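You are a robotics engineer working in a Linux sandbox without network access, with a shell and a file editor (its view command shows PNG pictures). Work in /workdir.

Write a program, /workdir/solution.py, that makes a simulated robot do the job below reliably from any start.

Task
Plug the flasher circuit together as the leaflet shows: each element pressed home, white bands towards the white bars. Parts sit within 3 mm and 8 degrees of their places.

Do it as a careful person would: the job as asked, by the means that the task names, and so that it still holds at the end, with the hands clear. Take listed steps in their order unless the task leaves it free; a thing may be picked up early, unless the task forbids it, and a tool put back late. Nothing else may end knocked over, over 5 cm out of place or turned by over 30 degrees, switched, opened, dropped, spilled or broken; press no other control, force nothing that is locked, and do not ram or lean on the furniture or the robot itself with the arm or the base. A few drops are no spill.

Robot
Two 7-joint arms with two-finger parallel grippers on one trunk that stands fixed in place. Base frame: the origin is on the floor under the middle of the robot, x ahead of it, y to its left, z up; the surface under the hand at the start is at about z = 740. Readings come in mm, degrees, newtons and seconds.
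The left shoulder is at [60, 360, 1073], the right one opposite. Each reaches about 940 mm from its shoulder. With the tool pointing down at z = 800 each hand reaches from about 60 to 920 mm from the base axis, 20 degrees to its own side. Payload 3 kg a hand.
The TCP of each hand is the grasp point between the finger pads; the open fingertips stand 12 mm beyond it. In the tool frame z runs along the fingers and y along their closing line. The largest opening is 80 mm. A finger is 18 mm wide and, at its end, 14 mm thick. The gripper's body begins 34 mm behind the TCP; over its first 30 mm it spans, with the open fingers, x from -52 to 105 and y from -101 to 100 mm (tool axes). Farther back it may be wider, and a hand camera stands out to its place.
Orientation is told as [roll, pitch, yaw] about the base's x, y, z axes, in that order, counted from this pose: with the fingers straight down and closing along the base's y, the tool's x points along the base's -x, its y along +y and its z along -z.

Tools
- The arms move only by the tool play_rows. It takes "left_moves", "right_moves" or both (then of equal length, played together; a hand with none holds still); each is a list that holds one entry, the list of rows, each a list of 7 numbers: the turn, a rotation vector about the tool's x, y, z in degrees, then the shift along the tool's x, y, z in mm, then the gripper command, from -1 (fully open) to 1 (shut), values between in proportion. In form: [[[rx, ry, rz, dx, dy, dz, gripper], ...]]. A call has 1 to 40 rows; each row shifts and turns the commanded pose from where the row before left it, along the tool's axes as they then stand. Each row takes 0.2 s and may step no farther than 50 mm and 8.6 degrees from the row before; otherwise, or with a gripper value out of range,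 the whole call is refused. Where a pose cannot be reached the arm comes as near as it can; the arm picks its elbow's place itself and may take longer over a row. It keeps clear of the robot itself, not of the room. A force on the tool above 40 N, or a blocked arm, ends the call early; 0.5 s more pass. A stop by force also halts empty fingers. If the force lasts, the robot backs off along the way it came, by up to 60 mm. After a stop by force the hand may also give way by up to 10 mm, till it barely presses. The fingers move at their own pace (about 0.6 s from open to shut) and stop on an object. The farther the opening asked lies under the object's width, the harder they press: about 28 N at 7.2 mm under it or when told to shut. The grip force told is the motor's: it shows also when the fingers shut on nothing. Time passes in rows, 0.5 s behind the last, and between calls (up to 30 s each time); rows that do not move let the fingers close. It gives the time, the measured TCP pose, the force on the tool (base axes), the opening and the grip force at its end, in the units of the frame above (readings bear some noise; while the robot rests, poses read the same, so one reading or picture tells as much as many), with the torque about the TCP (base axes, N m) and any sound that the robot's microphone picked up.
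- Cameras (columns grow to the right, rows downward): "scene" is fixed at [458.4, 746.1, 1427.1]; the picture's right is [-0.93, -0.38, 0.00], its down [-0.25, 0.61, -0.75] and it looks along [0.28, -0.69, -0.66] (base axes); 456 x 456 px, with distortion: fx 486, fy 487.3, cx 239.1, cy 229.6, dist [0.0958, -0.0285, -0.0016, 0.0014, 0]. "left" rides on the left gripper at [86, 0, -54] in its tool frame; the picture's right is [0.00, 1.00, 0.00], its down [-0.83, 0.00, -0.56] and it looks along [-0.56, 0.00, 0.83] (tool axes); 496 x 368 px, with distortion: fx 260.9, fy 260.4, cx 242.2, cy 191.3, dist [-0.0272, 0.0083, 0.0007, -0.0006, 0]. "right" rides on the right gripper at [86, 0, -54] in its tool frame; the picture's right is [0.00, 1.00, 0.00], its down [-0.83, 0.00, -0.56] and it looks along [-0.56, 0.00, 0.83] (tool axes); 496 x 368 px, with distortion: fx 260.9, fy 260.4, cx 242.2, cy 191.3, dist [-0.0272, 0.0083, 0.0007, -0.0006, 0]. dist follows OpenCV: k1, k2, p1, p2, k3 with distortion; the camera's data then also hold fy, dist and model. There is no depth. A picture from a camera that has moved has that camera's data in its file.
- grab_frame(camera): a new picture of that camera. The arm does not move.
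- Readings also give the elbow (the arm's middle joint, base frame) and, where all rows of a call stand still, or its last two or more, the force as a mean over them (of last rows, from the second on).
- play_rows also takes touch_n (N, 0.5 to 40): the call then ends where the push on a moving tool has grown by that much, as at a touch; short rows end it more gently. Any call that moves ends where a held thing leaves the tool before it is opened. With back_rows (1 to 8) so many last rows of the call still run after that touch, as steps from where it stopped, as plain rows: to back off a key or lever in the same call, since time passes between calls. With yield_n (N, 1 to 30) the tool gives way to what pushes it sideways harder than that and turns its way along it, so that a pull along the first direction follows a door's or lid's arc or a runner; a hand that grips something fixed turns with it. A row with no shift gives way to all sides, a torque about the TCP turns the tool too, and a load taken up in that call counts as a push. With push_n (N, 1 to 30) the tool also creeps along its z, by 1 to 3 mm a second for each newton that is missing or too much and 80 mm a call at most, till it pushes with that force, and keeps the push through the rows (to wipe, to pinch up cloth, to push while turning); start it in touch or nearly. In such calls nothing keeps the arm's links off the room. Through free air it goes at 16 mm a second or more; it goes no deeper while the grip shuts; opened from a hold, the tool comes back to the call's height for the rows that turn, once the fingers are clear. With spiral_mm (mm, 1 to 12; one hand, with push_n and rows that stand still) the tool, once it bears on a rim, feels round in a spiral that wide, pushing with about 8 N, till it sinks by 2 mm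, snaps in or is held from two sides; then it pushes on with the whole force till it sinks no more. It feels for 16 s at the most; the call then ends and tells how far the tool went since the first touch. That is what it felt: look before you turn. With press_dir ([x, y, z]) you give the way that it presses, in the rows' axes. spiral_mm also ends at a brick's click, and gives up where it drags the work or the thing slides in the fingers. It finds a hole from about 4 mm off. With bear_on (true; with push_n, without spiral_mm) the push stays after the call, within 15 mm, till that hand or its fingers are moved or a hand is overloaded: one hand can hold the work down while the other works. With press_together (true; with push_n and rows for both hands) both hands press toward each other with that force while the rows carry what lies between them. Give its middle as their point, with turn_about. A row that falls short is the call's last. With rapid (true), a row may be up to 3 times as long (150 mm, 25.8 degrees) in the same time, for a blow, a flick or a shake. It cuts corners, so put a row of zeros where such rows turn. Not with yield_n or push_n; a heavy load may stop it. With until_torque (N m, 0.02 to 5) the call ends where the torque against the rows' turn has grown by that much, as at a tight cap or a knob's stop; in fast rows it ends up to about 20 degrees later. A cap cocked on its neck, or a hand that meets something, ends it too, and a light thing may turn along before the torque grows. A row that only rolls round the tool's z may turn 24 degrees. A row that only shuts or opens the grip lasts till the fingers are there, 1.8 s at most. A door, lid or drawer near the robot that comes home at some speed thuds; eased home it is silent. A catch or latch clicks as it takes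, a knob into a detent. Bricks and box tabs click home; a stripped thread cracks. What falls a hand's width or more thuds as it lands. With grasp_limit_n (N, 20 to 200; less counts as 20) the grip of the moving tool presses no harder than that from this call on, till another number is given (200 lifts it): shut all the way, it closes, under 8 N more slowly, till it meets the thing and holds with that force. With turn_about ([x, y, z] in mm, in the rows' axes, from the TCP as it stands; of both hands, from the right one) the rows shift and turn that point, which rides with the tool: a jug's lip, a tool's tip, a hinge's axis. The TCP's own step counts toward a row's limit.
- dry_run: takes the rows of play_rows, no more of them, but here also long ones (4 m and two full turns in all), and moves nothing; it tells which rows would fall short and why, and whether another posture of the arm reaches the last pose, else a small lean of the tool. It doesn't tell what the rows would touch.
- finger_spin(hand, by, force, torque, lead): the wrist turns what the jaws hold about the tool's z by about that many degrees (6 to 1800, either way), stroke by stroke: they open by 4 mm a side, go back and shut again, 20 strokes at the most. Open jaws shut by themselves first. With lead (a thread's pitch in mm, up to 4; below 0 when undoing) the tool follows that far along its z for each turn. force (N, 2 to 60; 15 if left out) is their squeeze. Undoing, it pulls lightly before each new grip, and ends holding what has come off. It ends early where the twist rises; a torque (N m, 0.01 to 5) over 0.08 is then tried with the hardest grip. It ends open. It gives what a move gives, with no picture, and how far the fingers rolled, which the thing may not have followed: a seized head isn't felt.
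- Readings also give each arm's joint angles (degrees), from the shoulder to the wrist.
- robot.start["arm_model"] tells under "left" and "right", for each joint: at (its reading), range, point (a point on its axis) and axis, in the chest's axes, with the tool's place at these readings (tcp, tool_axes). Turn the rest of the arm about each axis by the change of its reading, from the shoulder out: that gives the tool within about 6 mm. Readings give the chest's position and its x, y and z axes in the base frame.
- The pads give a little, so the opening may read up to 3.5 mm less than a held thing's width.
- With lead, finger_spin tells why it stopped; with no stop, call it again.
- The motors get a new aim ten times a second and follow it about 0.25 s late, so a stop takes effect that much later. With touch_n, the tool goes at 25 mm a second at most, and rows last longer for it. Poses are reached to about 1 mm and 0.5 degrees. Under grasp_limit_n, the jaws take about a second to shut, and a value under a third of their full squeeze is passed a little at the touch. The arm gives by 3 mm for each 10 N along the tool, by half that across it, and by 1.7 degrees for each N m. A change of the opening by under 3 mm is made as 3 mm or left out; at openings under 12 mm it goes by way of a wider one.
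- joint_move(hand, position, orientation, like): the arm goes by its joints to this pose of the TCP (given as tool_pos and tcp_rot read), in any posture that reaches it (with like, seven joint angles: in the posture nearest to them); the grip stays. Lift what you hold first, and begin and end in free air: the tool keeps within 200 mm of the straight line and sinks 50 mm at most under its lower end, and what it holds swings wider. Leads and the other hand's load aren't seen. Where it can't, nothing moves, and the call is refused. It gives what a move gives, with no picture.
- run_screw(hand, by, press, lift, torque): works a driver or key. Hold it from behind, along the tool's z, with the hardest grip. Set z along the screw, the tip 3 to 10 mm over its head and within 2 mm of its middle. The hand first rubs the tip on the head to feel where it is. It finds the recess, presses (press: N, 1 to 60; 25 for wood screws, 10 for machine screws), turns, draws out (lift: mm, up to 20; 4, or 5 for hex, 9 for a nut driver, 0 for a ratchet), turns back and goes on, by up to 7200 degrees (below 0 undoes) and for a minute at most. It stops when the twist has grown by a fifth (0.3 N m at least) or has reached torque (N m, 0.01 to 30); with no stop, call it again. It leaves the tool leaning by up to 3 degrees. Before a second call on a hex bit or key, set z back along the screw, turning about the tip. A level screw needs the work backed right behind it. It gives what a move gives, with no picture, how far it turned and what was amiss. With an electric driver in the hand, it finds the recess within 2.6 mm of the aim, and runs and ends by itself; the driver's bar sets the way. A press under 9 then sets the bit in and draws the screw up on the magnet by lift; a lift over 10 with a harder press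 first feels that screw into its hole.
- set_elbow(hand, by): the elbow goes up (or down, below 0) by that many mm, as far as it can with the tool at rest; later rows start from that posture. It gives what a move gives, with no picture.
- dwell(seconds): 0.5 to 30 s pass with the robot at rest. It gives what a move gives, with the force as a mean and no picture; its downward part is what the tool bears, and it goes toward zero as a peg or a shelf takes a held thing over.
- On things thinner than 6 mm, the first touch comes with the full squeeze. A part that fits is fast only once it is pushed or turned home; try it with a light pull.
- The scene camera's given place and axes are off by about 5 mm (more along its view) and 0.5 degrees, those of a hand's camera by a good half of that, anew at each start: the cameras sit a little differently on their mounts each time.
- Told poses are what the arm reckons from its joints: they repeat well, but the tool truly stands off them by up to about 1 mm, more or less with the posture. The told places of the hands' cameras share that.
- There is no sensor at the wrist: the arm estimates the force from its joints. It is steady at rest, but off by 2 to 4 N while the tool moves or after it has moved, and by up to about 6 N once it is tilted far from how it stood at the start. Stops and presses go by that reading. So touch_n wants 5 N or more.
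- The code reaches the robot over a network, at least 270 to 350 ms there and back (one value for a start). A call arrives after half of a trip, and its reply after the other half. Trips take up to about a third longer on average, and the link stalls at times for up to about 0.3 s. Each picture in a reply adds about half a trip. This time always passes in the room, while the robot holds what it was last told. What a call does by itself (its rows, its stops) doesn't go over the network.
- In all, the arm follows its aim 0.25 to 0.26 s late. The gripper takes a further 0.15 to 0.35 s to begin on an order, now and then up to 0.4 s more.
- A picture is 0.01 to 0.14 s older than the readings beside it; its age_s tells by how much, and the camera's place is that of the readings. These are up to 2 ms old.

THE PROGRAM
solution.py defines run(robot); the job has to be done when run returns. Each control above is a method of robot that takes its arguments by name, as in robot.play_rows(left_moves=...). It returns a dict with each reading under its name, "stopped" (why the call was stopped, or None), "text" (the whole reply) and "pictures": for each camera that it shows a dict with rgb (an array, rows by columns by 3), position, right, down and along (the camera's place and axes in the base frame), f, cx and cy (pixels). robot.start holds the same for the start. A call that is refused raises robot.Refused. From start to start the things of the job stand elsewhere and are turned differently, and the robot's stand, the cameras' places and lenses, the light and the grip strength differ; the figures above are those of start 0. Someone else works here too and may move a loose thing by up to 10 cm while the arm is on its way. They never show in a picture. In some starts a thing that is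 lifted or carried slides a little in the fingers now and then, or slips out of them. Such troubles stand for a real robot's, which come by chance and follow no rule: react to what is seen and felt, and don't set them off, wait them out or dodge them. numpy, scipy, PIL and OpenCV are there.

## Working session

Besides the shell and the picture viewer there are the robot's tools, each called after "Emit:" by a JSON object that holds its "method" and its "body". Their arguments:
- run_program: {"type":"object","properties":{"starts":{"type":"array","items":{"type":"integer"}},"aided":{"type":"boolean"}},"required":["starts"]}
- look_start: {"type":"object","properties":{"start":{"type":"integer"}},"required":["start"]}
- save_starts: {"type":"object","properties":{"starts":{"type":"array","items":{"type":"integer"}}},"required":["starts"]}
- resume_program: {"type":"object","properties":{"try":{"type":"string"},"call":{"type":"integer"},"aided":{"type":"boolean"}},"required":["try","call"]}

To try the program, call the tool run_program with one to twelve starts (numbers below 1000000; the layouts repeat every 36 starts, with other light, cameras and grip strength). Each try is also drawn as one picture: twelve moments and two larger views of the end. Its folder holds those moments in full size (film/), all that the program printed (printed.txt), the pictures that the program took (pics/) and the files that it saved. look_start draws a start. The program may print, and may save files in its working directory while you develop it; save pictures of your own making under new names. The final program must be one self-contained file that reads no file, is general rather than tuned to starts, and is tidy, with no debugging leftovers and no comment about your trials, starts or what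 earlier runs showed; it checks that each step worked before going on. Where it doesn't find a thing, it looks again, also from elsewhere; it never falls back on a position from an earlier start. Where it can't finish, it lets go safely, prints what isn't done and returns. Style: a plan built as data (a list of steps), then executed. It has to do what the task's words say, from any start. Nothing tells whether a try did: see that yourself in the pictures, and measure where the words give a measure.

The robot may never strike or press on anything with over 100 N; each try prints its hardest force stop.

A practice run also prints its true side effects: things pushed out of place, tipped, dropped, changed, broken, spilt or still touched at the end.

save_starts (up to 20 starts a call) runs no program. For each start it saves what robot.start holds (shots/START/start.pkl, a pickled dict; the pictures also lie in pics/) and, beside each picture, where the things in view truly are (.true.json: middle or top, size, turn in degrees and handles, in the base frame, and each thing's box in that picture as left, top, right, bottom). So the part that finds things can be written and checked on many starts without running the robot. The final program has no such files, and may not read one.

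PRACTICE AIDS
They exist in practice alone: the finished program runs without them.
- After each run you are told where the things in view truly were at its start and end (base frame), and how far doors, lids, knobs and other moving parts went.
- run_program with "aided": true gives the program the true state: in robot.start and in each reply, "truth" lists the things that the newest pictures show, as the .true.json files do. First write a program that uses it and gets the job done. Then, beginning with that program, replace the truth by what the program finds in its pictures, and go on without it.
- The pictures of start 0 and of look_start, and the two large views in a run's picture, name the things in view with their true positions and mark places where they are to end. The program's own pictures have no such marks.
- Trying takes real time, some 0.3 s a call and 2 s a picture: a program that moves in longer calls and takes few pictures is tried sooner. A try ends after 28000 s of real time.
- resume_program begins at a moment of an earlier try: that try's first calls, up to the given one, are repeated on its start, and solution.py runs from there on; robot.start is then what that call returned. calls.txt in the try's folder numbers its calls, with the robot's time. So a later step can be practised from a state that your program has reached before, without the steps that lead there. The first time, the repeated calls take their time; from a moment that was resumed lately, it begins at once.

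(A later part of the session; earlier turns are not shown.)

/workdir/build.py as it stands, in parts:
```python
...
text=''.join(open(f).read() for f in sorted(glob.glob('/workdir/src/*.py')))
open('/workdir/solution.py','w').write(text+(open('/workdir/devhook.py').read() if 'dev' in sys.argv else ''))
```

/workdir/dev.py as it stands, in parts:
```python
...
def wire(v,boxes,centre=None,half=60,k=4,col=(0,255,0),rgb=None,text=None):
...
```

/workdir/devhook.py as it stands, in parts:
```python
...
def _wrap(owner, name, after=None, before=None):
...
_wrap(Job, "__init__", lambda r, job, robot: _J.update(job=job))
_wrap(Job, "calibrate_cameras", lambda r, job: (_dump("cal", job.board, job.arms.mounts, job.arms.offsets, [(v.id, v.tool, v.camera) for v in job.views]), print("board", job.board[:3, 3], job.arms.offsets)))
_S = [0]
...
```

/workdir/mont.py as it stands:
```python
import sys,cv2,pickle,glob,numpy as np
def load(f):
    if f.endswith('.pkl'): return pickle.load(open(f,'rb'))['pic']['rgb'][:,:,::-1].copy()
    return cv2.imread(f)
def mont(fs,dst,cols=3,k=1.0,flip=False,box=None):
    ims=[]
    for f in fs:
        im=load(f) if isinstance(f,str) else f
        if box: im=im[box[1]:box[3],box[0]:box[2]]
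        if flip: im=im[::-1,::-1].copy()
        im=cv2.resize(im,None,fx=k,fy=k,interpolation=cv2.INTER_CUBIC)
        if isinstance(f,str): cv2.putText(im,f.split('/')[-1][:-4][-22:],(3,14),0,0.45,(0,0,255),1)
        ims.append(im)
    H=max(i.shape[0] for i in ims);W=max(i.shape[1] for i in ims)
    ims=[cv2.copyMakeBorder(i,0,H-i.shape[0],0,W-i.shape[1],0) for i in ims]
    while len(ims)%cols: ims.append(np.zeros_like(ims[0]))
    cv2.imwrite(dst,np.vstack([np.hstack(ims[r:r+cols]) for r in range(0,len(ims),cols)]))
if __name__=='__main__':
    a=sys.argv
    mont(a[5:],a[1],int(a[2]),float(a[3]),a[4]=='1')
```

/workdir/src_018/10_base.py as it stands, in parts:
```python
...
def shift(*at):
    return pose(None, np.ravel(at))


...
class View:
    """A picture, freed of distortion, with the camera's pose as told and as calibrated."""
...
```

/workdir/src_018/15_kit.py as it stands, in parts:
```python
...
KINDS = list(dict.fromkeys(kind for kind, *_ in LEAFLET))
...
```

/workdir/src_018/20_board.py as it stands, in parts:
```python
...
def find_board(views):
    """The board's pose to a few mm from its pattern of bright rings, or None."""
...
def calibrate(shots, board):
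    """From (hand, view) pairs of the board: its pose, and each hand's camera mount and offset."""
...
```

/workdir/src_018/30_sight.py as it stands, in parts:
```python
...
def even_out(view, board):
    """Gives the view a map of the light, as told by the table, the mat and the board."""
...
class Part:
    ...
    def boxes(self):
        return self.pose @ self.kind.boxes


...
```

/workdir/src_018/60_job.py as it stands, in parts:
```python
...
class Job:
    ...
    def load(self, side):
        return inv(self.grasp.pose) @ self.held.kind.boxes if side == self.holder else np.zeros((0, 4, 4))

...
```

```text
==============================================================================================================================================================================================================================================================================================================================================================================================================================================================================================================================================================================================================================================================================================================================================================================================================================================================================================================================================================================================================================================================================================================================================================================================================================================================================================================================================================================================================================================================================================================================================================================================================================================================================================================================================================================================================================================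==============================================================================================================================

start 45: the program ran to its end; ended at 3601 s after 1601 calls; force stops 7, the hardest at 42 N; side effects: shirt basket was pushed out of place; club tee was pushed out of place; picture: runs/018_start45/film.png
truly, at the start (base frame, mm): supply block middle [622.0, 191.0, 764.0], turned -3.0 degrees; fuse element middle [626.0, -275.0, 766.0], turned 90.0 degrees; key element middle [507.0, 119.0, 755.0], turned -144.0 degrees; diode element middle [594.0, -423.0, 749.0], turned 0.0 degrees; small resistor element middle [514.0, 22.0, 755.0], turned 162.0 degrees; small resistor element middle [680.0, -242.0, 755.0], turned 93.0 degrees; large resistor element middle [779.0, 80.0, 755.0], turned 135.0 degrees; large resistor element middle [638.0, -321.0, 755.0], turned -89.0 degrees; red lamp element middle [458.0, -385.0, 749.0], turned -59.0 degrees; green lamp element middle [626.0, 125.0, 768.0], turned -90.0 degrees; capacitor element middle [715.0, 200.0, 768.0], turned 89.0 degrees; capacitor element middle [753.0, -244.0, 755.0], turned 85.0 degrees; transistor element middle [787.0, -400.0, 755.0], turned -83.0 degrees; transistor element middle [792.0, -163.0, 755.0], turned 84.0 degrees; link plug middle [682.0, 236.0, 752.0], turned -81.0 degrees; link plug middle [428.0, -214.0, 746.0], turned 137.0 degrees
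truly, at the end (base frame, mm): supply block middle [404.0, 70.0, 780.0], turned 0.0 degrees; key element middle [426.0, 185.0, 750.0], turned -154.0 degrees; small resistor element middle [530.0, -138.0, 788.0], turned -66.0 degrees; large resistor element middle [568.0, -223.0, 786.0], turned -66.0 degrees; large resistor element middle [549.0, -181.0, 787.0], turned -65.0 degrees; green lamp element middle [363.0, -29.0, 777.0], turned -180.0 degrees; capacitor element middle [442.0, 118.0, 785.0], turned 113.0 degrees; capacitor element middle [443.0, -140.0, 797.0], turned 90.0 degrees; transistor element middle [831.0, -541.0, 749.0], turned -112.0 degrees; transistor element middle [670.0, -229.0, 761.0], turned 0.0 degrees; link plug middle [444.0, -253.0, 790.0], turned -66.0 degrees; link plug middle [588.0, -188.0, 783.0], turned 114.0 degrees; flasher plug board middle [496.0, -180.0, 773.0], turned -66.0 degrees; flasher work board middle [499.0, -157.0, 765.0], turned -67.0 degrees; folded club t-shirt middle [614.0, 387.0, 771.0], turned -89.0 degrees; folded club t-shirt middle [623.0, 392.0, 750.0], turned -91.0 degrees
=========================================================================================================================================================================================================================================================================================================================================================================================================================================================================================================================================================================================================================================================================================================================================================================================================================================================================================================================================================================================================================================================================================================================================================================================================================================================================================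===================================================================================================================================================================================================================================================================================================================================================================================================================================================================================================================================================================================================================================================================================

start 48: the program ran to its end; ended at 3147 s after 1448 calls; force stops 0; side effects: none; picture: runs/018_start48/film.png
truly, at the start (base frame, mm): supply block middle [830.0, 237.0, 760.0], turned 109.0 degrees; fuse element middle [676.0, -275.0, 766.0], turned 90.0 degrees; key element middle [420.0, 206.0, 749.0], turned -162.0 degrees; diode element middle [868.0, -375.0, 755.0], turned -81.0 degrees; small resistor element middle [453.0, -60.0, 749.0], turned 73.0 degrees; small resistor element middle [744.0, -275.0, 765.0], turned -90.0 degrees; large resistor element middle [744.0, 125.0, 765.0], turned -90.0 degrees; large resistor element middle [644.0, -313.0, 755.0], turned -119.0 degrees; red lamp element middle [597.0, -401.0, 755.0], turned -117.0 degrees; green lamp element middle [676.0, 125.0, 768.0], turned -90.0 degrees; capacitor element middle [816.0, 157.0, 755.0], turned -40.0 degrees; capacitor element middle [844.0, -106.0, 755.0], turned -172.0 degrees; transistor element middle [766.0, -317.0, 755.0], turned 94.0 degrees; transistor element middle [843.0, -52.0,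 755.0], turned -160.0 degrees; link plug middle [707.0, 231.0, 752.0], turned 107.0 degrees; link plug middle [570.0, -131.0, 752.0], turned -175.0 degrees
truly, at the end (base frame, mm): supply block middle [686.0, 37.0, 774.0], turned -90.0 degrees; fuse element middle [748.0, 37.0, 775.0], turned 90.0 degrees; key element middle [439.0, 7.0, 749.0], turned -88.0 degrees; diode element middle [622.0, -5.0, 775.0], turned -90.0 degrees; small resistor element middle [748.0, -190.0, 775.0], turned -90.0 degrees; small resistor element middle [748.0, -50.0, 775.0], turned 90.0 degrees; large resistor element middle [748.0, -97.0, 775.0], turned 90.0 degrees; large resistor element middle [748.0, -143.0, 776.0], turned -90.0 degrees; red lamp element middle [702.0, -50.0, 778.0], turned -90.0 degrees; green lamp element middle [702.0, -190.0, 778.0], turned -90.0 degrees; capacitor element middle [678.0, -85.0, 777.0], turned -90.0 degrees; capacitor element middle [678.0, -155.0, 777.0], turned -90.0 degrees; transistor element middle [646.0, -50.0, 776.0], turned -90.0 degrees; transistor element middle [646.0, -190.0, 776.0], turned -90.0 degrees; link plug middle [780.0, -120.0, 773.0], turned 90.0 degrees; link plug middle [622.0, -120.0, 773.0], turned -90.0 degrees
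============================================================================================================================================================================================================================================================================================================================================================================================================================================================================================================================================================================================================================================================================================================================================================================================================================================================================================================================================================================================================================================================================================================================================================================================================================================================================================================================================================================================================================================================================================================================================================================================================================================================================================================================================================================================================================================================================================================================================================================

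start 52: the program ran to its end; ended at 1345 s after 624 calls; force stops 0; side effects: none; picture: runs/018_start52/film.png
truly, at the start (base frame, mm): supply block middle [708.0, 266.0, 760.0], turned 56.0 degrees; fuse element middle [785.0, -126.0, 755.0], turned -50.0 degrees; key element middle [481.0, 253.0, 749.0], turned 78.0 degrees; diode element middle [718.0, -286.0, 755.0], turned 167.0 degrees; small resistor element middle [444.0, 88.0, 749.0], turned -6.0 degrees; small resistor element middle [649.0, -142.0, 755.0], turned -123.0 degrees; large resistor element middle [694.0, 225.0, 765.0], turned -90.0 degrees; large resistor element middle [795.0, -294.0, 755.0], turned -155.0 degrees; red lamp element middle [469.0, -238.0, 749.0], turned -86.0 degrees; green lamp element middle [626.0, 225.0, 768.0], turned -90.0 degrees; capacitor element middle [792.0, 373.0, 753.0], turned 59.0 degrees; capacitor element middle [737.0, -186.0, 767.0], turned -77.0 degrees; transistor element middle [598.0, -314.0, 755.0], turned -73.0 degrees; transistor element middle [783.0, 5.0, 755.0], turned 29.0 degrees; link plug middle [792.0, 261.0, 752.0], turned -171.0 degrees; link plug middle [493.0, 8.0, 747.0], turned -98.0 degrees
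truly, at the end (base frame, mm): supply block middle [635.0, 137.0, 774.0], turned -90.0 degrees; fuse element middle [697.0, 137.0, 775.0], turned 90.0 degrees; key element middle [727.0, 95.0, 776.0], turned 90.0 degrees; diode element middle [571.0, 95.0, 775.0], turned -89.0 degrees; small resistor element middle [697.0, 50.0, 775.0], turned 90.0 degrees; small resistor element middle [697.0, -90.0, 775.0], turned 90.0 degrees; large resistor element middle [697.0, 3.0, 775.0], turned -90.0 degrees; large resistor element middle [697.0, -43.0, 776.0], turned -90.0 degrees; red lamp element middle [652.0, 50.0, 779.0], turned -91.0 degrees; green lamp element middle [651.0, -90.0, 778.0], turned -90.0 degrees; capacitor element middle [627.0, -55.0, 777.0], turned 90.0 degrees; capacitor element middle [627.0, 15.0, 777.0], turned -89.0 degrees; transistor element middle [595.0, -90.0, 776.0], turned -90.0 degrees; transistor element middle [595.0, 50.0, 776.0], turned -90.0 degrees; link plug middle [729.0, -20.0, 773.0], turned -90.0 degrees; link plug middle [571.0, -20.0, 773.0], turned -90.0 degrees
========================================================================================================================================================================================================================================================================================================================================================================================================================================================================================================================================================================================================================================================================================================================================================================================================================================================================================================================================================================================================================================================================================================================================================================================================================================================================================================================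====================================================================================================================================================================================================================================================================================================================================================================================================================================================================================================================================================================================================================================================

start 53: the program ran to its end; ended at 1249 s after 591 calls; force stops 0; side effects: none; picture: runs/018_start53/film.png
truly, at the start (base frame, mm): supply block middle [780.0, 266.0, 760.0], turned -60.0 degrees; fuse element middle [633.0, -183.0, 766.0], turned 140.0 degrees; key element middle [399.0, 108.0, 749.0], turned -77.0 degrees; diode element middle [643.0, -300.0, 755.0], turned 130.0 degrees; small resistor element middle [431.0, 196.0, 749.0], turned 30.0 degrees; small resistor element middle [694.0, -175.0, 765.0], turned -90.0 degrees; large resistor element middle [722.0, 226.0, 765.0], turned 92.0 degrees; large resistor element middle [882.0, -293.0, 749.0], turned 104.0 degrees; red lamp element middle [503.0, 30.0, 755.0], turned -166.0 degrees; green lamp element middle [782.0, 77.0, 755.0], turned -83.0 degrees; capacitor element middle [645.0, 334.0, 755.0], turned -35.0 degrees; capacitor element middle [781.0, -102.0, 755.0], turned 101.0 degrees; transistor element middle [738.0, -213.0, 755.0], turned 18.0 degrees; transistor element middle [783.0, 162.0, 755.0], turned -37.0 degrees; link plug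 middle [683.0, 275.0, 752.0], turned 93.0 degrees; link plug middle [433.0, -58.0, 746.0], turned 82.0 degrees
truly, at the end (base frame, mm): supply block middle [635.0, 137.0, 774.0], turned -90.0 degrees; fuse element middle [697.0, 137.0, 775.0], turned -90.0 degrees; key element middle [727.0, 95.0, 776.0], turned -90.0 degrees; diode element middle [571.0, 95.0, 775.0], turned -90.0 degrees; small resistor element middle [697.0, -90.0, 775.0], turned -90.0 degrees; small resistor element middle [697.0, 50.0, 775.0], turned -90.0 degrees; large resistor element middle [697.0, 3.0, 775.0], turned 90.0 degrees; large resistor element middle [697.0, -43.0, 775.0], turned -90.0 degrees; red lamp element middle [651.0, 50.0, 778.0], turned -90.0 degrees; green lamp element middle [651.0, -90.0, 778.0], turned -90.0 degrees; capacitor element middle [627.0, -55.0, 777.0], turned 90.0 degrees; capacitor element middle [627.0, 15.0, 777.0], turned 90.0 degrees; transistor element middle [595.0, -90.0, 776.0], turned -90.0 degrees; transistor element middle [595.0, 50.0, 776.0], turned -90.0 degrees; link plug middle [571.0, -20.0, 773.0], turned 89.0 degrees; link plug middle [729.0, -20.0, 773.0], turned 90.0 degrees
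============================================================================================================================================================================================================================================================================================================================================================================================================================================================================================================================================================================================================================================================================================================================================================================================================================================================================================================================================================================================================================================================================================================================================================================================================================================================================================================================================================================================================================================================================================================================================================================================================================================================================================================================================================================================================================================================================================================================================================================

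start 54: the program ran to its end; ended at 3606 s after 1635 calls; force stops 0; side effects: none; picture: runs/018_start54/film.png
truly, at the start (base frame, mm): supply block middle [760.0, 417.0, 764.0], turned 121.0 degrees; fuse element middle [670.0, -40.0, 755.0], turned 172.0 degrees; key element middle [483.0, 462.0, 749.0], turned -75.0 degrees; diode element middle [807.0, -114.0, 755.0], turned 24.0 degrees; small resistor element middle [492.0, 162.0, 749.0], turned -16.0 degrees; small resistor element middle [839.0, 83.0, 755.0], turned -39.0 degrees; large resistor element middle [740.0, 292.0, 755.0], turned -27.0 degrees; large resistor element middle [822.0, -220.0, 754.0], turned -90.0 degrees; red lamp element middle [567.0, 15.0, 755.0], turned -176.0 degrees; green lamp element middle [676.0, 325.0, 768.0], turned -90.0 degrees; capacitor element middle [840.0, 432.0, 755.0], turned 163.0 degrees; capacitor element middle [818.0, -75.0, 767.0], turned 0.0 degrees; transistor element middle [730.0, -190.0, 755.0], turned 6.0 degrees; transistor element middle [833.0, 21.0, 755.0], turned 114.0 degrees; link plug middle [846.0, 268.0, 752.0], turned -71.0 degrees; link plug middle [561.0, -69.0, 752.0], turned -75.0 degrees
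truly, at the end (base frame, mm): supply block middle [405.0, 63.0, 782.0], turned -138.0 degrees; fuse element middle [397.0, -75.0, 754.0], turned 4.0 degrees; key element middle [464.0, -141.0, 749.0], turned 91.0 degrees; diode element middle [476.0, -65.0, 775.0], turned 54.0 degrees; small resistor element middle [556.0, 16.0, 773.0], turned -150.0 degrees; small resistor element middle [435.0, -53.0, 770.0], turned -151.0 degrees; large resistor element middle [475.0, -29.0, 771.0], turned 29.0 degrees; large resistor element middle [516.0, -7.0, 772.0], turned -151.0 degrees; red lamp element middle [442.0, -8.0, 775.0], turned 16.0 degrees; green lamp element middle [464.0, 122.0, 776.0], turned 16.0 degrees; capacitor element middle [431.0, 26.0, 773.0], turned -151.0 degrees; capacitor element middle [492.0, 60.0, 774.0], turned 29.0 degrees; transistor element middle [506.0, 105.0, 775.0], turned -151.0 degrees; transistor element middle [384.0, 36.0, 770.0], turned -150.0 degrees; link plug middle [434.0, 92.0, 769.0], turned 29.0 degrees; link plug middle [511.0, -46.0, 770.0], turned 30.0 degrees
=====================================================================================================================================================================================================================================================================================================================================================================================================================================================================================================================================================================================================================================================================================================================================================================================================================================================================================================================================================================================================================================================================================================================================================================================================================================================================================================================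=======================================================================================================================================================================================================================================================================================================================================================================================================================================================================================================================================================================================================================================================

start 56: the program ran to its end; ended at 1366 s after 635 calls; force stops 0; side effects: none; picture: runs/018_start56/film.png
truly, at the start (base frame, mm): supply block middle [876.0, 363.0, 757.0], turned -138.0 degrees; fuse element middle [844.0, 52.0, 755.0], turned 19.0 degrees; key element middle [556.0, 88.0, 755.0], turned 126.0 degrees; diode element middle [663.0, -252.0, 755.0], turned -165.0 degrees; small resistor element middle [561.0, 210.0, 755.0], turned 172.0 degrees; small resistor element middle [836.0, -21.0, 755.0], turned 127.0 degrees; large resistor element middle [835.0, 176.0, 755.0], turned -18.0 degrees; large resistor element middle [676.0, -200.0, 765.0], turned -90.0 degrees; red lamp element middle [477.0, -30.0, 749.0], turned -165.0 degrees; green lamp element middle [666.0, 245.0, 755.0], turned 125.0 degrees; capacitor element middle [808.0, 385.0, 755.0], turned -163.0 degrees; capacitor element middle [818.0, -125.0, 767.0], turned 0.0 degrees; transistor element middle [786.0, -231.0, 755.0], turned 109.0 degrees; transistor element middle [792.0, 246.0, 755.0], turned 142.0 degrees; link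 plug middle [736.0, 305.0, 752.0], turned -84.0 degrees; link plug middle [514.0, -136.0, 746.0], turned 170.0 degrees
truly, at the end (base frame, mm): supply block middle [685.0, 186.0, 774.0], turned -90.0 degrees; fuse element middle [747.0, 186.0, 775.0], turned -89.0 degrees; key element middle [777.0, 144.0, 776.0], turned 91.0 degrees; diode element middle [621.0, 144.0, 775.0], turned -90.0 degrees; small resistor element middle [747.0, 99.0, 775.0], turned -90.0 degrees; small resistor element middle [747.0, -41.0, 775.0], turned -90.0 degrees; large resistor element middle [747.0, 6.0, 775.0], turned 90.0 degrees; large resistor element middle [747.0, 52.0, 775.0], turned 90.0 degrees; red lamp element middle [701.0, 99.0, 778.0], turned -90.0 degrees; green lamp element middle [701.0, -41.0, 778.0], turned -90.0 degrees; capacitor element middle [677.0, -6.0, 777.0], turned 90.0 degrees; capacitor element middle [677.0, 64.0, 777.0], turned 90.0 degrees; transistor element middle [645.0, 99.0, 776.0], turned -89.0 degrees; transistor element middle [645.0, -41.0, 776.0], turned -90.0 degrees; link plug middle [621.0, 29.0, 773.0], turned -90.0 degrees; link plug middle [779.0, 29.0, 773.0], turned -90.0 degrees
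============================================================================================================================================================================================================================================================================================================================================================================================================================================================================================================================================================================================================================================================================================================================================================================================================================================================================================================================================================================================================================================================================================================================================================================================================================================================================================================================================================================================================================================================================================================================================================================================================================================================================================================================================================================================================================================================================================================================================================================

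start 57: the program ran to its end; ended at 1481 s after 688 calls; force stops 0; side effects: none; picture: runs/018_start57/film.png
truly, at the start (base frame, mm): supply block middle [676.0, 235.0, 760.0], turned -116.0 degrees; fuse element middle [596.0, -308.0, 755.0], turned 66.0 degrees; key element middle [391.0, 215.0, 749.0], turned 164.0 degrees; diode element middle [751.0, -344.0, 765.0], turned 140.0 degrees; small resistor element middle [447.0, -100.0, 749.0], turned -18.0 degrees; small resistor element middle [756.0, -268.0, 765.0], turned -39.0 degrees; large resistor element middle [694.0, 125.0, 765.0], turned -90.0 degrees; large resistor element middle [682.0, -404.0, 755.0], turned -62.0 degrees; red lamp element middle [531.0, -322.0, 755.0], turned 177.0 degrees; green lamp element middle [642.0, 96.0, 755.0], turned 21.0 degrees; capacitor element middle [608.0, 235.0, 755.0], turned 99.0 degrees; capacitor element middle [682.0, -242.0, 755.0], turned -179.0 degrees; transistor element middle [634.0, -412.0, 755.0], turned -99.0 degrees; transistor element middle [789.0, 114.0, 766.0], turned -90.0 degrees; link plug middle [816.0, 247.0, 752.0], turned 40.0 degrees; link plug middle [449.0, -15.0, 746.0], turned -87.0 degrees
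truly, at the end (base frame, mm): supply block middle [635.0, 37.0, 774.0], turned -90.0 degrees; fuse element middle [697.0, 37.0, 775.0], turned 89.0 degrees; key element middle [727.0, -5.0, 776.0], turned -90.0 degrees; diode element middle [571.0, -5.0, 775.0], turned -90.0 degrees; small resistor element middle [697.0, -190.0, 775.0], turned -90.0 degrees; small resistor element middle [697.0, -50.0, 775.0], turned -90.0 degrees; large resistor element middle [697.0, -97.0, 775.0], turned 90.0 degrees; large resistor element middle [697.0, -143.0, 775.0], turned -90.0 degrees; red lamp element middle [651.0, -50.0, 778.0], turned -90.0 degrees; green lamp element middle [651.0, -190.0, 778.0], turned -90.0 degrees; capacitor element middle [627.0, -155.0, 777.0], turned -90.0 degrees; capacitor element middle [627.0, -85.0, 777.0], turned 90.0 degrees; transistor element middle [595.0, -190.0, 776.0], turned -90.0 degrees; transistor element middle [595.0, -50.0, 776.0], turned -90.0 degrees; link plug middle [571.0, -120.0, 773.0], turned -90.0 degrees; link plug middle [729.0, -120.0, 773.0], turned 90.0 degrees
============================================================================================================================================================================================================================================================================================================================================================================================================================================================================================================================================================================================================================================================================================================================================================================================================================================================================================================================================================================================================================================================================================================================================================================================================================================================================================================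================================================================================================================================================================================================================================================================================================================================================================================================================================================================================================================================================================================================================================================================

start 58: the program ran to its end; ended at 3606 s after 1691 calls; force stops 0; side effects: none; picture: runs/018_start58/film.png
truly, at the start (base frame, mm): supply block middle [822.0, 216.0, 760.0], turned 0.0 degrees; fuse element middle [731.0, -193.0, 755.0], turned 101.0 degrees; key element middle [445.0, 275.0, 749.0], turned 39.0 degrees; diode element middle [802.0, -339.0, 755.0], turned -163.0 degrees; small resistor element middle [577.0, 164.0, 765.0], turned 1.0 degrees; small resistor element middle [612.0, -195.0, 755.0], turned -135.0 degrees; large resistor element middle [680.0, 186.0, 765.0], turned -2.0 degrees; large resistor element middle [679.0, -268.0, 755.0], turned 145.0 degrees; red lamp element middle [491.0, -352.0, 753.0], turned 180.0 degrees; green lamp element middle [618.0, 139.0, 755.0], turned 2.0 degrees; capacitor element middle [610.0, 281.0, 755.0], turned 144.0 degrees; capacitor element middle [768.0, -225.0, 767.0], turned 0.0 degrees; transistor element middle [749.0, -268.0, 755.0], turned 79.0 degrees; transistor element middle [660.0, 140.0, 755.0], turned 99.0 degrees;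 link plug middle [618.0, 219.0, 752.0], turned 15.0 degrees; link plug middle [515.0, -275.0, 752.0], turned -89.0 degrees
truly, at the end (base frame, mm): supply block middle [430.0, 140.0, 754.0], turned -180.0 degrees; fuse element middle [702.0, 88.0, 764.0], turned -88.0 degrees; key element middle [435.0, 2.0, 795.0], turned 82.0 degrees; diode element middle [803.0, -339.0, 755.0], turned -163.0 degrees; small resistor element middle [363.0, 37.0, 771.0], turned 141.0 degrees; small resistor element middle [472.0, -51.0, 774.0], turned -39.0 degrees; large resistor element middle [399.0, 7.0, 772.0], turned -39.0 degrees; large resistor element middle [435.0, -21.0, 773.0], turned -39.0 degrees; red lamp element middle [334.0, 1.0, 773.0], turned -39.0 degrees; green lamp element middle [478.0, -204.0, 749.0], turned -154.0 degrees; capacitor element middle [401.0, -83.0, 774.0], turned 141.0 degrees; capacitor element middle [346.0, -40.0, 773.0], turned -39.0 degrees; transistor element middle [299.0, -43.0, 770.0], turned -39.0 degrees; transistor element middle [408.0, -130.0, 773.0], turned -39.0 degrees; link plug middle [437.0, 18.0, 771.0], turned -39.0 degrees; link plug middle [339.0, -105.0, 768.0], turned 141.0 degrees
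============================================================================================================================================================================================================================================================================================================================================================================================================================================================================================================================================================================================================================================================================================================================================================================================================================================================================================================================================================================================================================================================================================================================================================================================================================================================================================================================================================================================================================================================================================================================================================================================================================================================================================================================================================================================================================================================================================================================================================================

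start 59: the program ran to its end; ended at 1535 s after 732 calls; force stops 0; side effects: none; picture: runs/018_start59/film.png
truly, at the start (base frame, mm): supply block middle [818.0, 204.0, 762.0], turned -90.0 degrees; fuse element middle [836.0, -88.0, 755.0], turned 43.0 degrees; key element middle [487.0, 226.0, 749.0], turned 45.0 degrees; diode element middle [770.0, -366.0, 755.0], turned -174.0 degrees; small resistor element middle [619.0, 278.0, 755.0], turned -157.0 degrees; small resistor element middle [834.0, -143.0, 755.0], turned 120.0 degrees; large resistor element middle [744.0, 175.0, 765.0], turned -90.0 degrees; large resistor element middle [755.0, -259.0, 755.0], turned 85.0 degrees; red lamp element middle [495.0, -286.0, 749.0], turned 74.0 degrees; green lamp element middle [843.0, -14.0, 755.0], turned -45.0 degrees; capacitor element middle [826.0, 288.0, 755.0], turned -15.0 degrees; capacitor element middle [814.0, -191.0, 755.0], turned -114.0 degrees; transistor element middle [695.0, -343.0, 755.0], turned -156.0 degrees; transistor element middle [806.0, 147.0, 755.0], turned -93.0 degrees; link plug middle [683.0, 206.0, 752.0], turned 70.0 degrees; link plug middle [600.0, -292.0, 763.0], turned -75.0 degrees
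truly, at the end (base frame, mm): supply block middle [686.0, 87.0, 774.0], turned -90.0 degrees; fuse element middle [748.0, 87.0, 775.0], turned -90.0 degrees; key element middle [778.0, 45.0, 776.0], turned -90.0 degrees; diode element middle [622.0, 45.0, 775.0], turned -90.0 degrees; small resistor element middle [747.0, 0.0, 775.0], turned 90.0 degrees; small resistor element middle [747.0, -140.0, 775.0], turned 90.0 degrees; large resistor element middle [747.0, -47.0, 775.0], turned 90.0 degrees; large resistor element middle [747.0, -93.0, 775.0], turned -90.0 degrees; red lamp element middle [701.0, 0.0, 778.0], turned -90.0 degrees; green lamp element middle [701.0, -140.0, 778.0], turned -90.0 degrees; capacitor element middle [677.0, -35.0, 777.0], turned 90.0 degrees; capacitor element middle [677.0, -105.0, 777.0], turned 90.0 degrees; transistor element middle [645.0, -140.0, 776.0], turned -90.0 degrees; transistor element middle [645.0, 0.0, 776.0], turned -90.0 degrees; link plug middle [621.0, -70.0, 773.0], turned -90.0 degrees; link plug middle [779.0, -70.0, 773.0], turned -90.0 degrees
======================================================================================================================================================================================================================================================================================================================================================================================================================================================================================================================================================================================================================================================================================================================================================================================================================================================================================================================================================================================================================================================================================================================================================================================================================================================================================================================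======================================================================================================================================================================================================================================================================================================================================================================================================================================================================================================================================================================================================================================================
```

```bash
cd /workdir; for s in 42 43 44 45 48 52 53 54 56 57 58 59; do echo "== $s $(tail -1 runs/018_start$s/log.txt)"; grep -E '^ *[0-9.]+ (  )?[a-zA-Z]' runs/018_start$s/log.txt | grep -v "hand: pick\|board \[\|END" | head -7 | cut -c1-130; done
```

```text
== 42  1569.3 END wall 2254 cpu 104
  589.0   the right arm was stopped on its way: stopped (right hand): the held thing left the tool; the commanded pose is now the 
  845.5   no room to grasp the transistor so
  867.9   no room to grasp the transistor so
 1097.6   the sockets are not to be seen where they should be
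 1385.2   the supply does not lie as expected
 1569.3 All elements are plugged in.
== 43  3609.4 END wall 4518 cpu 367
  714.1   the sockets are not to be seen where they should be
  822.8   the fingers did not get round the capacitor
  852.1   the fingers did not get round the capacitor
  878.2   the fingers did not get round the capacitor
  903.4   the capacitor does not lie as expected
  929.7   the fingers did not get round the capacitor
  957.7   the fingers did not get round the capacitor
== 44  1433.8 END wall 2120 cpu 96
  630.0   the left arm was stopped on its way: stopped (left hand): the held thing left the tool; the commanded pose is now the me
  853.4   the transistor does not lie as expected
 1163.2   the supply does not lie as expected
 1233.3   the sockets are not to be seen where they should be
 1433.8 All elements are plugged in.
== 45  3600.1 END wall 4483 cpu 386
  597.1   the capacitor does not lie as expected
  625.0   the left arm was stopped on its way: stopped (left hand): the force on the tool passed its limit at 40 N (the readings a
  631.8   the capacitor is not in the fingers
  739.3   the capacitor does not lie as expected
  764.8   the left arm was stopped on its way: stopped (left hand): the force on the tool passed its limit at 40 N (the readings a
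  847.3   the left arm was stopped on its way: stopped (left hand): the force on the tool passed its limit at 40 N (the readings a
  849.5   the left arm was stopped on its way: stopped (left hand): the held thing left the tool; the commanded pose is now the me
== 48  3146.9 END wall 4429 cpu 172
  218.6   the link is not in the fingers
  971.9   no room to grasp the red lamp so
 1084.8   the sockets are not to be seen where they should be
 1290.2   the right hand did not get hold of the key
 1977.9   the key does not go home
 2002.0 Step place failed: the key could not be plugged in
 2011.8   the fuse does not lie as expected
== 52  1344.4 END wall 2010 cpu 87
 1344.4 All elements are plugged in.
== 53  1248.7 END wall 1858 cpu 83
 1248.7 All elements are plugged in.
== 54  3605.2 END wall 4543 cpu 291
  405.9   the orange resistor does not lie as expected
 1019.7   the sockets are not to be seen where they should be
 1160.1   the fingers did not get round the red lamp
 1188.5   the fingers did not get round the red lamp
 1214.6   the fingers did not get round the red lamp
 1240.6   the fingers did not get round the red lamp
 1266.1   the fingers did not get round the red lamp
== 56  1365.9 END wall 2066 cpu 85
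 1365.9 All elements are plugged in.
== 57  1481.2 END wall 2110 cpu 90
  313.1   the yellow resistor is not in the fingers
  671.5   the transistor does not lie as expected
 1272.8   the sockets are not to be seen where they should be
 1481.2 All elements are plugged in.
== 58  3605.2 END wall 4550 cpu 301
  349.3   the orange resistor does not lie as expected
  931.1   the sockets are not to be seen where they should be
 1034.4   the green lamp does not lie as expected
 1095.5   the green lamp did not stay where it was laid
 1487.2 Step place failed: no green lamp is to be seen
 1526.4   the key did not stay where it was laid
 1749.6   the fingers did not get round the key
== 59  1535.0 END wall 2203 cpu 100
 1227.4   the sockets are not to be seen where they should be
 1333.1   the supply is not in the fingers
 1535.0 All elements are plugged in.
```

```bash
cd /workdir; sh() { awk -v a=$2 -v b=$3 '$1>=a && $1<=b' runs/018_start$1/log.txt | cut -c1-190; }; sh 43 640 830; echo; sh 54 960 1165
```

```text
  641.3       refit/pick capacitor v[76] d[ 0.4  0.3  0.6 -0.3  0.6 -0.3] s1.24 m0.24
  647.3       shut right 35.5
  649.2     pass (1, 0, -1, 0)
  661.8       refit/check_hold capacitor v[77, 78] d[ 0.3 -1.4  1.5  2.6 -0.1  0.1] s0.80 m0.13
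  668.8       shut left 17.5
  675.6     plug step 7 tilt0 cost0.1
  684.1       refit/check_hold capacitor v[79] d[-0.3 -0.2  0.3 -0.3  8.2 -0.2] s0.77 m0.03
  684.1       seat off [-0.7  0.7  0.3  0.   0.  -0.1]
  695.0       press 22 3 heard None | stopped in row 3 (left hand): it sank and bears again, or is held from two sides; the commanded pose is now the measured one | z 794.9 [-0.9 -0.3  0.1]
  712.5       press 30 1 heard None | None | z 793.8 [-1.   6.5  7.1]
  712.5       -> False off [ 0.3 -2.4  5.6]
  714.1       refit/check_hold capacitor v[80] d[ 0.1 -0.2 -0.3 -0.   4.5  0.7] s0.82 m-0.03
  714.1   the sockets are not to be seen where they should be
  714.1     recover
  714.1     put_down
  714.1     lay [-229.7 -105.6   -5.2] up[-0.2 -0.   1. ]
  720.6       play left stopped: stopped in row 3 (left hand): the force on the tool changed by as much as was asked; the commanded pose now lies on the row's line, as far along as the tool 
  723.5       refit/lay capacitor v[81] d[-10.5   0.1  -2.    3.8  -0.2 -18. ] s0.88 m0.31
  723.5     examine
  738.1       fit capacitor v[82, 83, 84] [-230.8 -105.6    6.4] s0.95 m0.46
  738.1     survey
  806.6       refit/take_stock red lamp v[99, 98, 97, 100, 102] d[ 0.5  0.1 -0.   0.5  0.2 -0.7] s1.24 m0.39
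  806.6       refit/take_stock green lamp v[86, 89, 94, 87, 88] d[ 0.1 -0.2 -0.1  0.2 -0.1  0. ] s1.53 m0.71
  806.6       refit/take_stock diode v[96, 97, 95, 103, 98] d[ 0.1  0.1  0.1 -0.2  0.2 -0.1] s1.29 m0.55
  806.6       refit/take_stock supply v[86, 87, 85, 93, 89] d[0.1 0.1 0.3 0.  0.  0.1] s1.19 m0.50
  806.6       refit/take_stock transistor v[85, 86, 95, 87, 104] d[ 0.1  0.1 -0.1 -0.5  0.  -0.8] s1.09 m0.56
  806.6       refit/take_stock transistor v[97, 96, 99, 98] d[-0.1  0.3  0.1 -0.  -0.1  0.1] s0.96 m0.51
  806.6       refit/take_stock key v[88, 89, 87, 90, 92] d[-0.2 -0.1  0.1 -0.2  0.4 -0. ] s1.24 m0.61
  806.6       refit/take_stock fuse v[96, 99, 97, 98, 104] d[-0.1 -0.2 -0.  -0.3 -0.2  0. ] s0.80 m0.31
  806.6       refit/take_stock capacitor v[102, 101, 91, 100, 92] d[ 0.6  0.5 -0.1  0.6 -0.2  1.8] s0.96 m0.32
  806.6   capacitor, left hand: pick, pass, pass, plug
  806.6     pick [-230.8 -105.6    6.4] up[-0. -0.  1.] (1, 0, 1, 0) w18.0 open28 rough=False cost0.0 tilt2
  818.4       refit/pick capacitor v[105] d[0.1 0.4 0.3 0.5 0.1 0.4] s0.98 m0.35
  822.8       play left stopped: stopped in row 4 (left hand): the force on the tool changed by as much as was asked; the commanded pose now lies on the row's line, as far along as the tool 
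  822.8   the fingers did not get round the capacitor
  822.8     recover
  824.3     examine

  968.8       refit/check_hold red lamp v[98, 99] d[-0.5  2.4 -0.  -4.9 -0.2 -0.1] s0.97 m0.18
  975.5       shut left 17.0
  982.6     plug step 10 tilt0 cost0.1
  987.7       refit/check_hold red lamp v[100] d[ 1.2  0.1  1.4 -0.2 -9.3 -0.1] s0.90 m0.24
  987.7       seat off [ 0.1 -0.1 -0.3  0.1 -0.  -0.1]
 1000.7       press 22 3 heard None | stopped in row 3 (left hand): it sank and bears again, or is held from two sides; the commanded pose is now the measured one | z 795.3 [-2.7  1.2  2.2]
 1017.9       press 30 1 heard None | None | z 794.7 [-1.4  4.   7.6]
 1017.9       -> False off [ 3.6 -0.5  8. ]
 1019.7       refit/check_hold red lamp v[101] d[-0.8  0.  -1.1  0.3 11.7 -0. ] s0.81 m-0.01
 1019.7   the sockets are not to be seen where they should be
 1019.7     recover
 1019.7     put_down
 1019.7     lay [-239.7  -85.4   -6.7] up[-0.  0.  1.]
 1027.8       play left stopped: stopped in row 3 (left hand): the force on the tool changed by as much as was asked; the commanded pose now lies on the row's line, as far along as the tool 
 1030.7       refit/lay red lamp v[102] d[14.5  1.   1.  -0.4 -0.2  0.3] s0.89 m-0.07
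 1030.7     examine
 1045.7       fit red lamp v[103, 104, 105] [-237.9  -85.1   18.2] s1.05 m0.69
 1045.7     survey
 1117.4       refit/take_stock green lamp v[107, 110, 115, 108, 109] d[ 0.2 -0.1 -0.3  0.2  0.2 -0.2] s1.51 m0.62
 1117.4       refit/take_stock diode v[117, 116, 118, 124, 120] d[ 21.7   0.6 -19.4  -0.1 -11.   -0.7] s0.08 m-0.13
 1117.4     examine
 1130.2       fit diode v[126, 127, 128] [  74.  -234.4  -15.1] s1.26 m0.56
 1130.2       refit/take_stock supply v[108, 107, 109] d[  1.2 -25.1   0.1   0.2  -0.6  -2.9] s0.34 m0.15
 1130.2     examine
 1147.0       fit supply v[129, 130, 131] [ 46.1 315.7 -10.3] s1.28 m0.59
 1147.0       refit/take_stock key v[111, 110] d[-0.5 -0.3  0.1 -0.1  0.4  0.3] s1.09 m0.58
 1147.0       refit/take_stock fuse v[117, 125, 120, 118, 119] d[-0.   0.4 -0.3 -0.2 -0.2  0.2] s0.95 m0.79
 1147.0       refit/take_stock red lamp v[122, 123, 112, 121, 113] d[ 0.1  0.1  0.1 -0.3  0.4 -1. ] s1.23 m0.20
 1147.0   red lamp, right hand: pick, pass, pass, plug
 1147.0     pick [-237.9  -85.1   18.2] up[ 0.  -0.1  1. ] (1, 0, -1, 0) w18.0 open28 rough=False cost0.0 tilt4
 1156.3       refit/pick red lamp v[132] d[-0.4  0.1  0.1  0.2 -1.  -1. ] s1.33 m-0.15
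 1160.1       play right stopped: stopped in row 4 (right hand): the force on the tool changed by as much as was asked; the commanded pose now lies on the row's line, as far along as the too
 1160.1   the fingers did not get round the red lamp
 1160.1     recover
 1161.6     examine
```

```bash
cd /workdir; cat > lg.py <<'EOF'
from dev import *
class Log:
    def __init__(s,run):
        s.views={};s.fits=[];f=open(f'/workdir/runs/{run}/log.pkl','rb');s.png={};s.raw={}
        while True:
            try: r=pickle.load(f)
            except EOFError: break
            if r[1]=='view': s.raw[r[2]]=dict(r[3],t=r[0]);s.png[r[2]]=r[4]
            elif r[1]=='cal':
                s.board,s.mounts,s.offsets=r[2:5]
                for i,t,c in r[5]: s.raw[i].update(tool=t,camera=c)
            else: s.fits.append(r)
    def v(s,i):
        if i not in s.views:
            v=View.__new__(View);vars(v).update(s.raw[i]);v.rgb=cv2.imdecode(np.frombuffer(s.png[i],np.uint8),1);even_out(v,s.board);s.views[i]=v
        return s.views[i]
    def of(s,i): return [r for r in s.fits if i in r[2]]
def kind_of(n): return next(k for k in KINDS if k.name==n)
def show(L,i,half=None,k=2,boxes=True,centre=None):
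    v=L.v(i);R=L.of(i);bs=[]
    if R:
        r=R[-1];T=r[-3];bs=list(T@kind_of(r[3]).boxes[:1]);centre=T[:3,3] if centre is None else centre
    return wire(v,bs if boxes else [],centre if half else None,half or 60,k,text=f'{i} t{v.t:.0f}')
def sheet(ims,cols,name):
    h=max(i.shape[0] for i in ims);w=max(i.shape[1] for i in ims);rows=-(-len(ims)//cols);o=np.zeros((rows*h,cols*w,3),np.uint8)
    for k,i in enumerate(ims): o[k//cols*h:k//cols*h+i.shape[0],k%cols*w:k%cols*w+i.shape[1]]=i
    cv2.imwrite(f'/workdir/v/{name}.png',o)
EOF
cat > t.py <<'EOF'
from lg import *
A=Log('018_start43');B=Log('018_start54')
sheet([show(A,77,70,3),show(A,78,70,3),show(A,79,70,3),show(A,80,70,3),show(B,98,70,3),show(B,99,70,3),show(B,100,70,3),show(B,101,70,3)],4,'a')
sheet([show(A,79,None,1),show(A,80,None,1),show(A,82,None,1),show(B,100,None,1),show(B,101,None,1),show(B,103,None,1)],3,'b')
EOF
python t.py; grep -h -B1 -A3 "press 22" runs/018_start*/log.txt | grep -c "press 22"; grep -H "press " runs/018_start*/log.txt | grep -v "22 3 heard snap" | awk '$2<2100' | sed 's/runs.018_start//; s/.log.txt//; s/; the commanded pose is now the measured one//; s/stopped in row//' | cut -c1-150 | head -60
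```

```text
169
43:  695.0       press 22 3 heard None |  3 (left hand): it sank and bears again, or is held from two sides | z 794.9 [-0.9 -0.3  0.1]
43:  712.5       press 30 1 heard None | None | z 793.8 [-1.   6.5  7.1]
43: 1055.7       press 22 3 heard None | None | z 780.1 [-5.1 -0.5  6.1]
43: 1072.7       press 30 1 heard None | None | z 780.1 [1.2 0.8 7.5]
48:  577.6       press 22 3 heard None |  3 (left hand): it sank and bears again, or is held from two sides | z 790.8 [-2.8  0.7  3.3]
48:  595.1       press 30 1 heard None | None | z 790.6 [-3.2  2.   7.9]
48: 1955.0       press 22 3 heard None | None | z 801.8 [1.  0.5 8.9]
48: 1976.7       press 22 5 heard None | None | z 802.0 [ 3.4 -2.9 12. ]
52:  562.3       press 22 3 heard None |  3 (left hand): it sank and bears again, or is held from two sides | z 789.4 [1.7 0.7 0.9]
52:  579.6       press 30 1 heard None | None | z 789.1 [2.8 0.  7. ]
52:  966.3       press 22 3 heard None |  3 (left hand): it sank and bears again, or is held from two sides | z 790.4 [-0.6  0.3  1.2]
52:  983.5       press 30 1 heard None | None | z 790.0 [3.6 1.2 9.5]
54:  802.9       press 22 3 heard None |  3 (left hand): it sank and bears again, or is held from two sides | z 790.0 [-1.3  1.5  1.3]
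54:  820.1       press 30 1 heard None | None | z 789.5 [-0.3  0.9 10.3]
54: 1000.7       press 22 3 heard None |  3 (left hand): it sank and bears again, or is held from two sides | z 795.3 [-2.7  1.2  2.2]
54: 1017.9       press 30 1 heard None | None | z 794.7 [-1.4  4.   7.6]
58:  837.0       press 22 3 heard None |  3 (left hand): it sank and bears again, or is held from two sides | z 795.9 [-0.4 -0.3  1. ]
58:  850.6       press 22 5 heard snap |  3 (left hand): it sank and bears again, or is held from two sides | z 787.9 [0.8 0.6 0.9]
58:  912.2       press 22 3 heard None |  3 (right hand): it sank and bears again, or is held from two sides | z 793.7 [-0.9  0.   1.4]
58:  929.4       press 30 1 heard None | None | z 792.7 [-0.8  0.7  6.4]Traceback (most recent call last):
  File "/workdir/t.py", line 3, in <module>
    sheet([show(A,77,70,3),show(A,78,70,3),show(A,79,70,3),show(A,80,70,3),show(B,98,70,3),show(B,99,70,3),show(B,100,70,3),show(B,101,70,3)],4,'a')
           ~~~~^^^^^^^^^^^
  File "/workdir/lg.py", line 20, in show
    v=L.v(i);R=L.of(i);bs=[]
  File "/workdir/lg.py", line 15, in v
    v=View.__new__(View);vars(v).update(s.raw[i]);v.rgb=cv2.imdecode(np.frombuffer(s.png[i],np.uint8),1);even_out(v,s.board);s.views[i]=v
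                                                                                                                    ^^^^^^^
AttributeError: 'Log' object has no attribute 'board'
```

View /workdir/v/a.png

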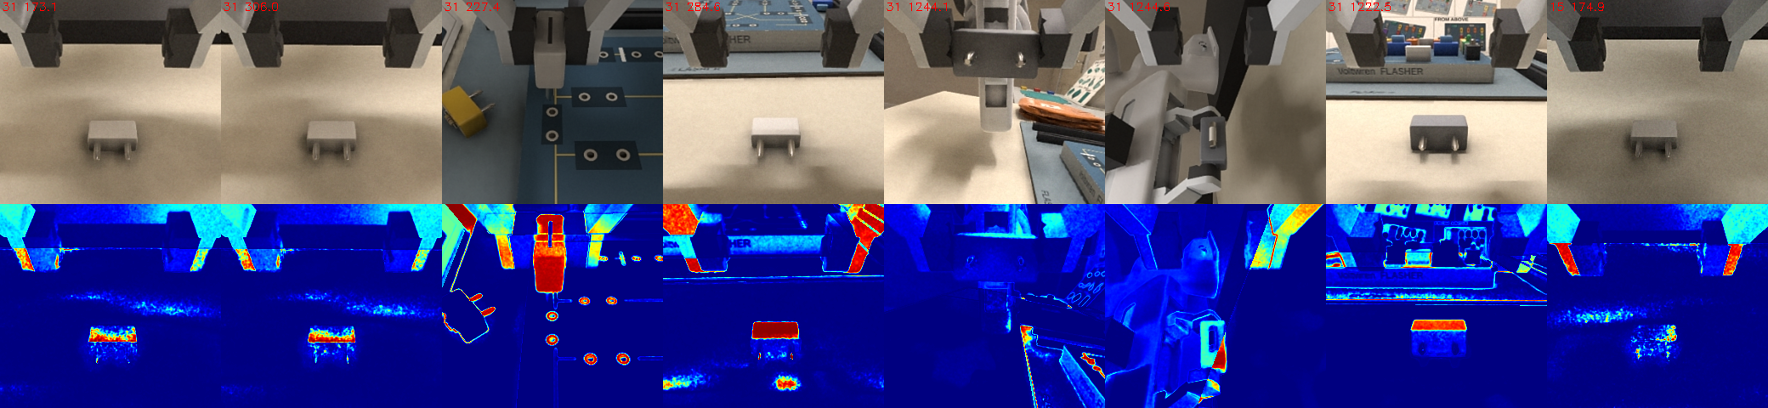

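View /workdir/v/b.png

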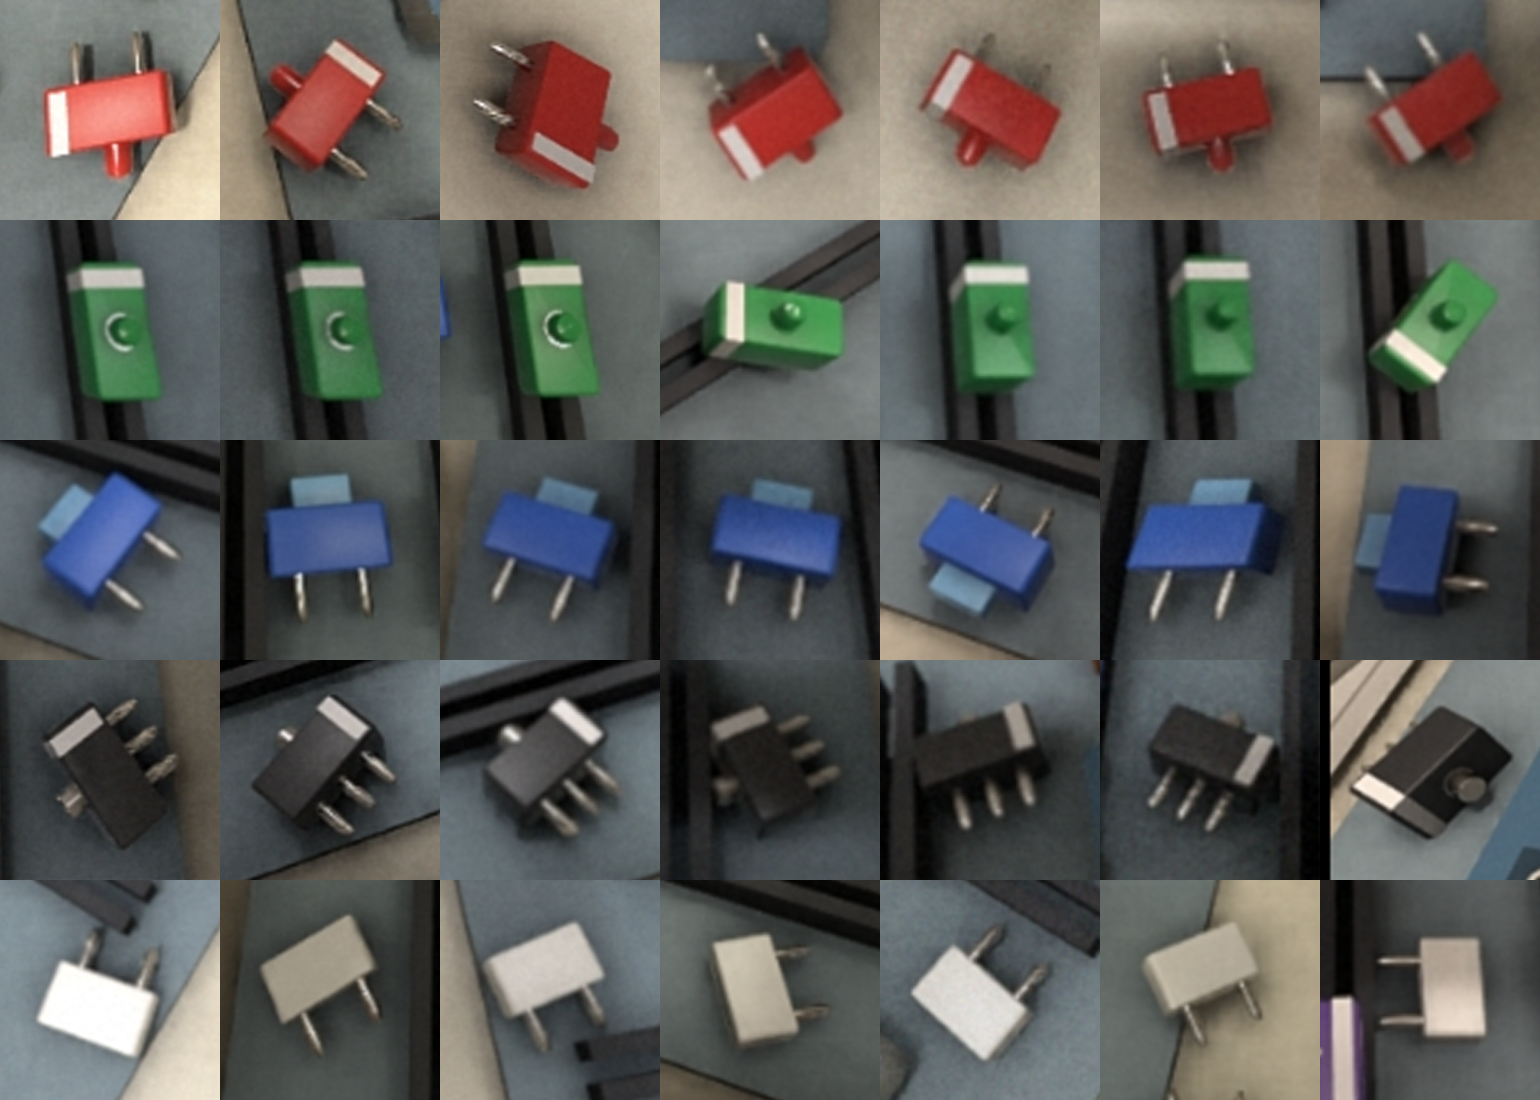

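```bash
cd /workdir; python - <<'EOF'
s=open('lg.py').read()
s=s.replace("""    def v(s,i):""","""        if not hasattr(s,'board'):
            cf=f'/workdir/runs/{run}/cal2.pkl'
            def raw(i):
                v=View.__new__(View);vars(v).update(s.raw[i]);v.rgb=cv2.imdecode(np.frombuffer(s.png[i],np.uint8),1);return v
            if not os.path.exists(cf): pickle.dump(calibrate([(s.raw[i]['side'],raw(i)) for i in (1,2,3,4,5,6,7,16,17,18,19,20)],find_board([raw(1),raw(2)])),open(cf,'wb'))
            s.board,s.mounts,s.offsets=pickle.load(open(cf,'rb'))
            for i in range(1,29): r=s.raw[i];r['tool']=shift(s.offsets[r['side']])@r['tool'];r['camera']=r['tool']@s.mounts[r['side']]
    def v(s,i):""")
open('lg.py','w').write(s)
s=open('devhook.py').read()
s=s.replace('''_wrap(Job, "calibrate_cameras", lambda r, job: (''','''_wrap(Job, "take_stock", None, lambda job, views: job.views and (''')
open('devhook.py','w').write(s)
EOF
rm v/a.png v/b.png; python t.py
```

```text
(no output)
```

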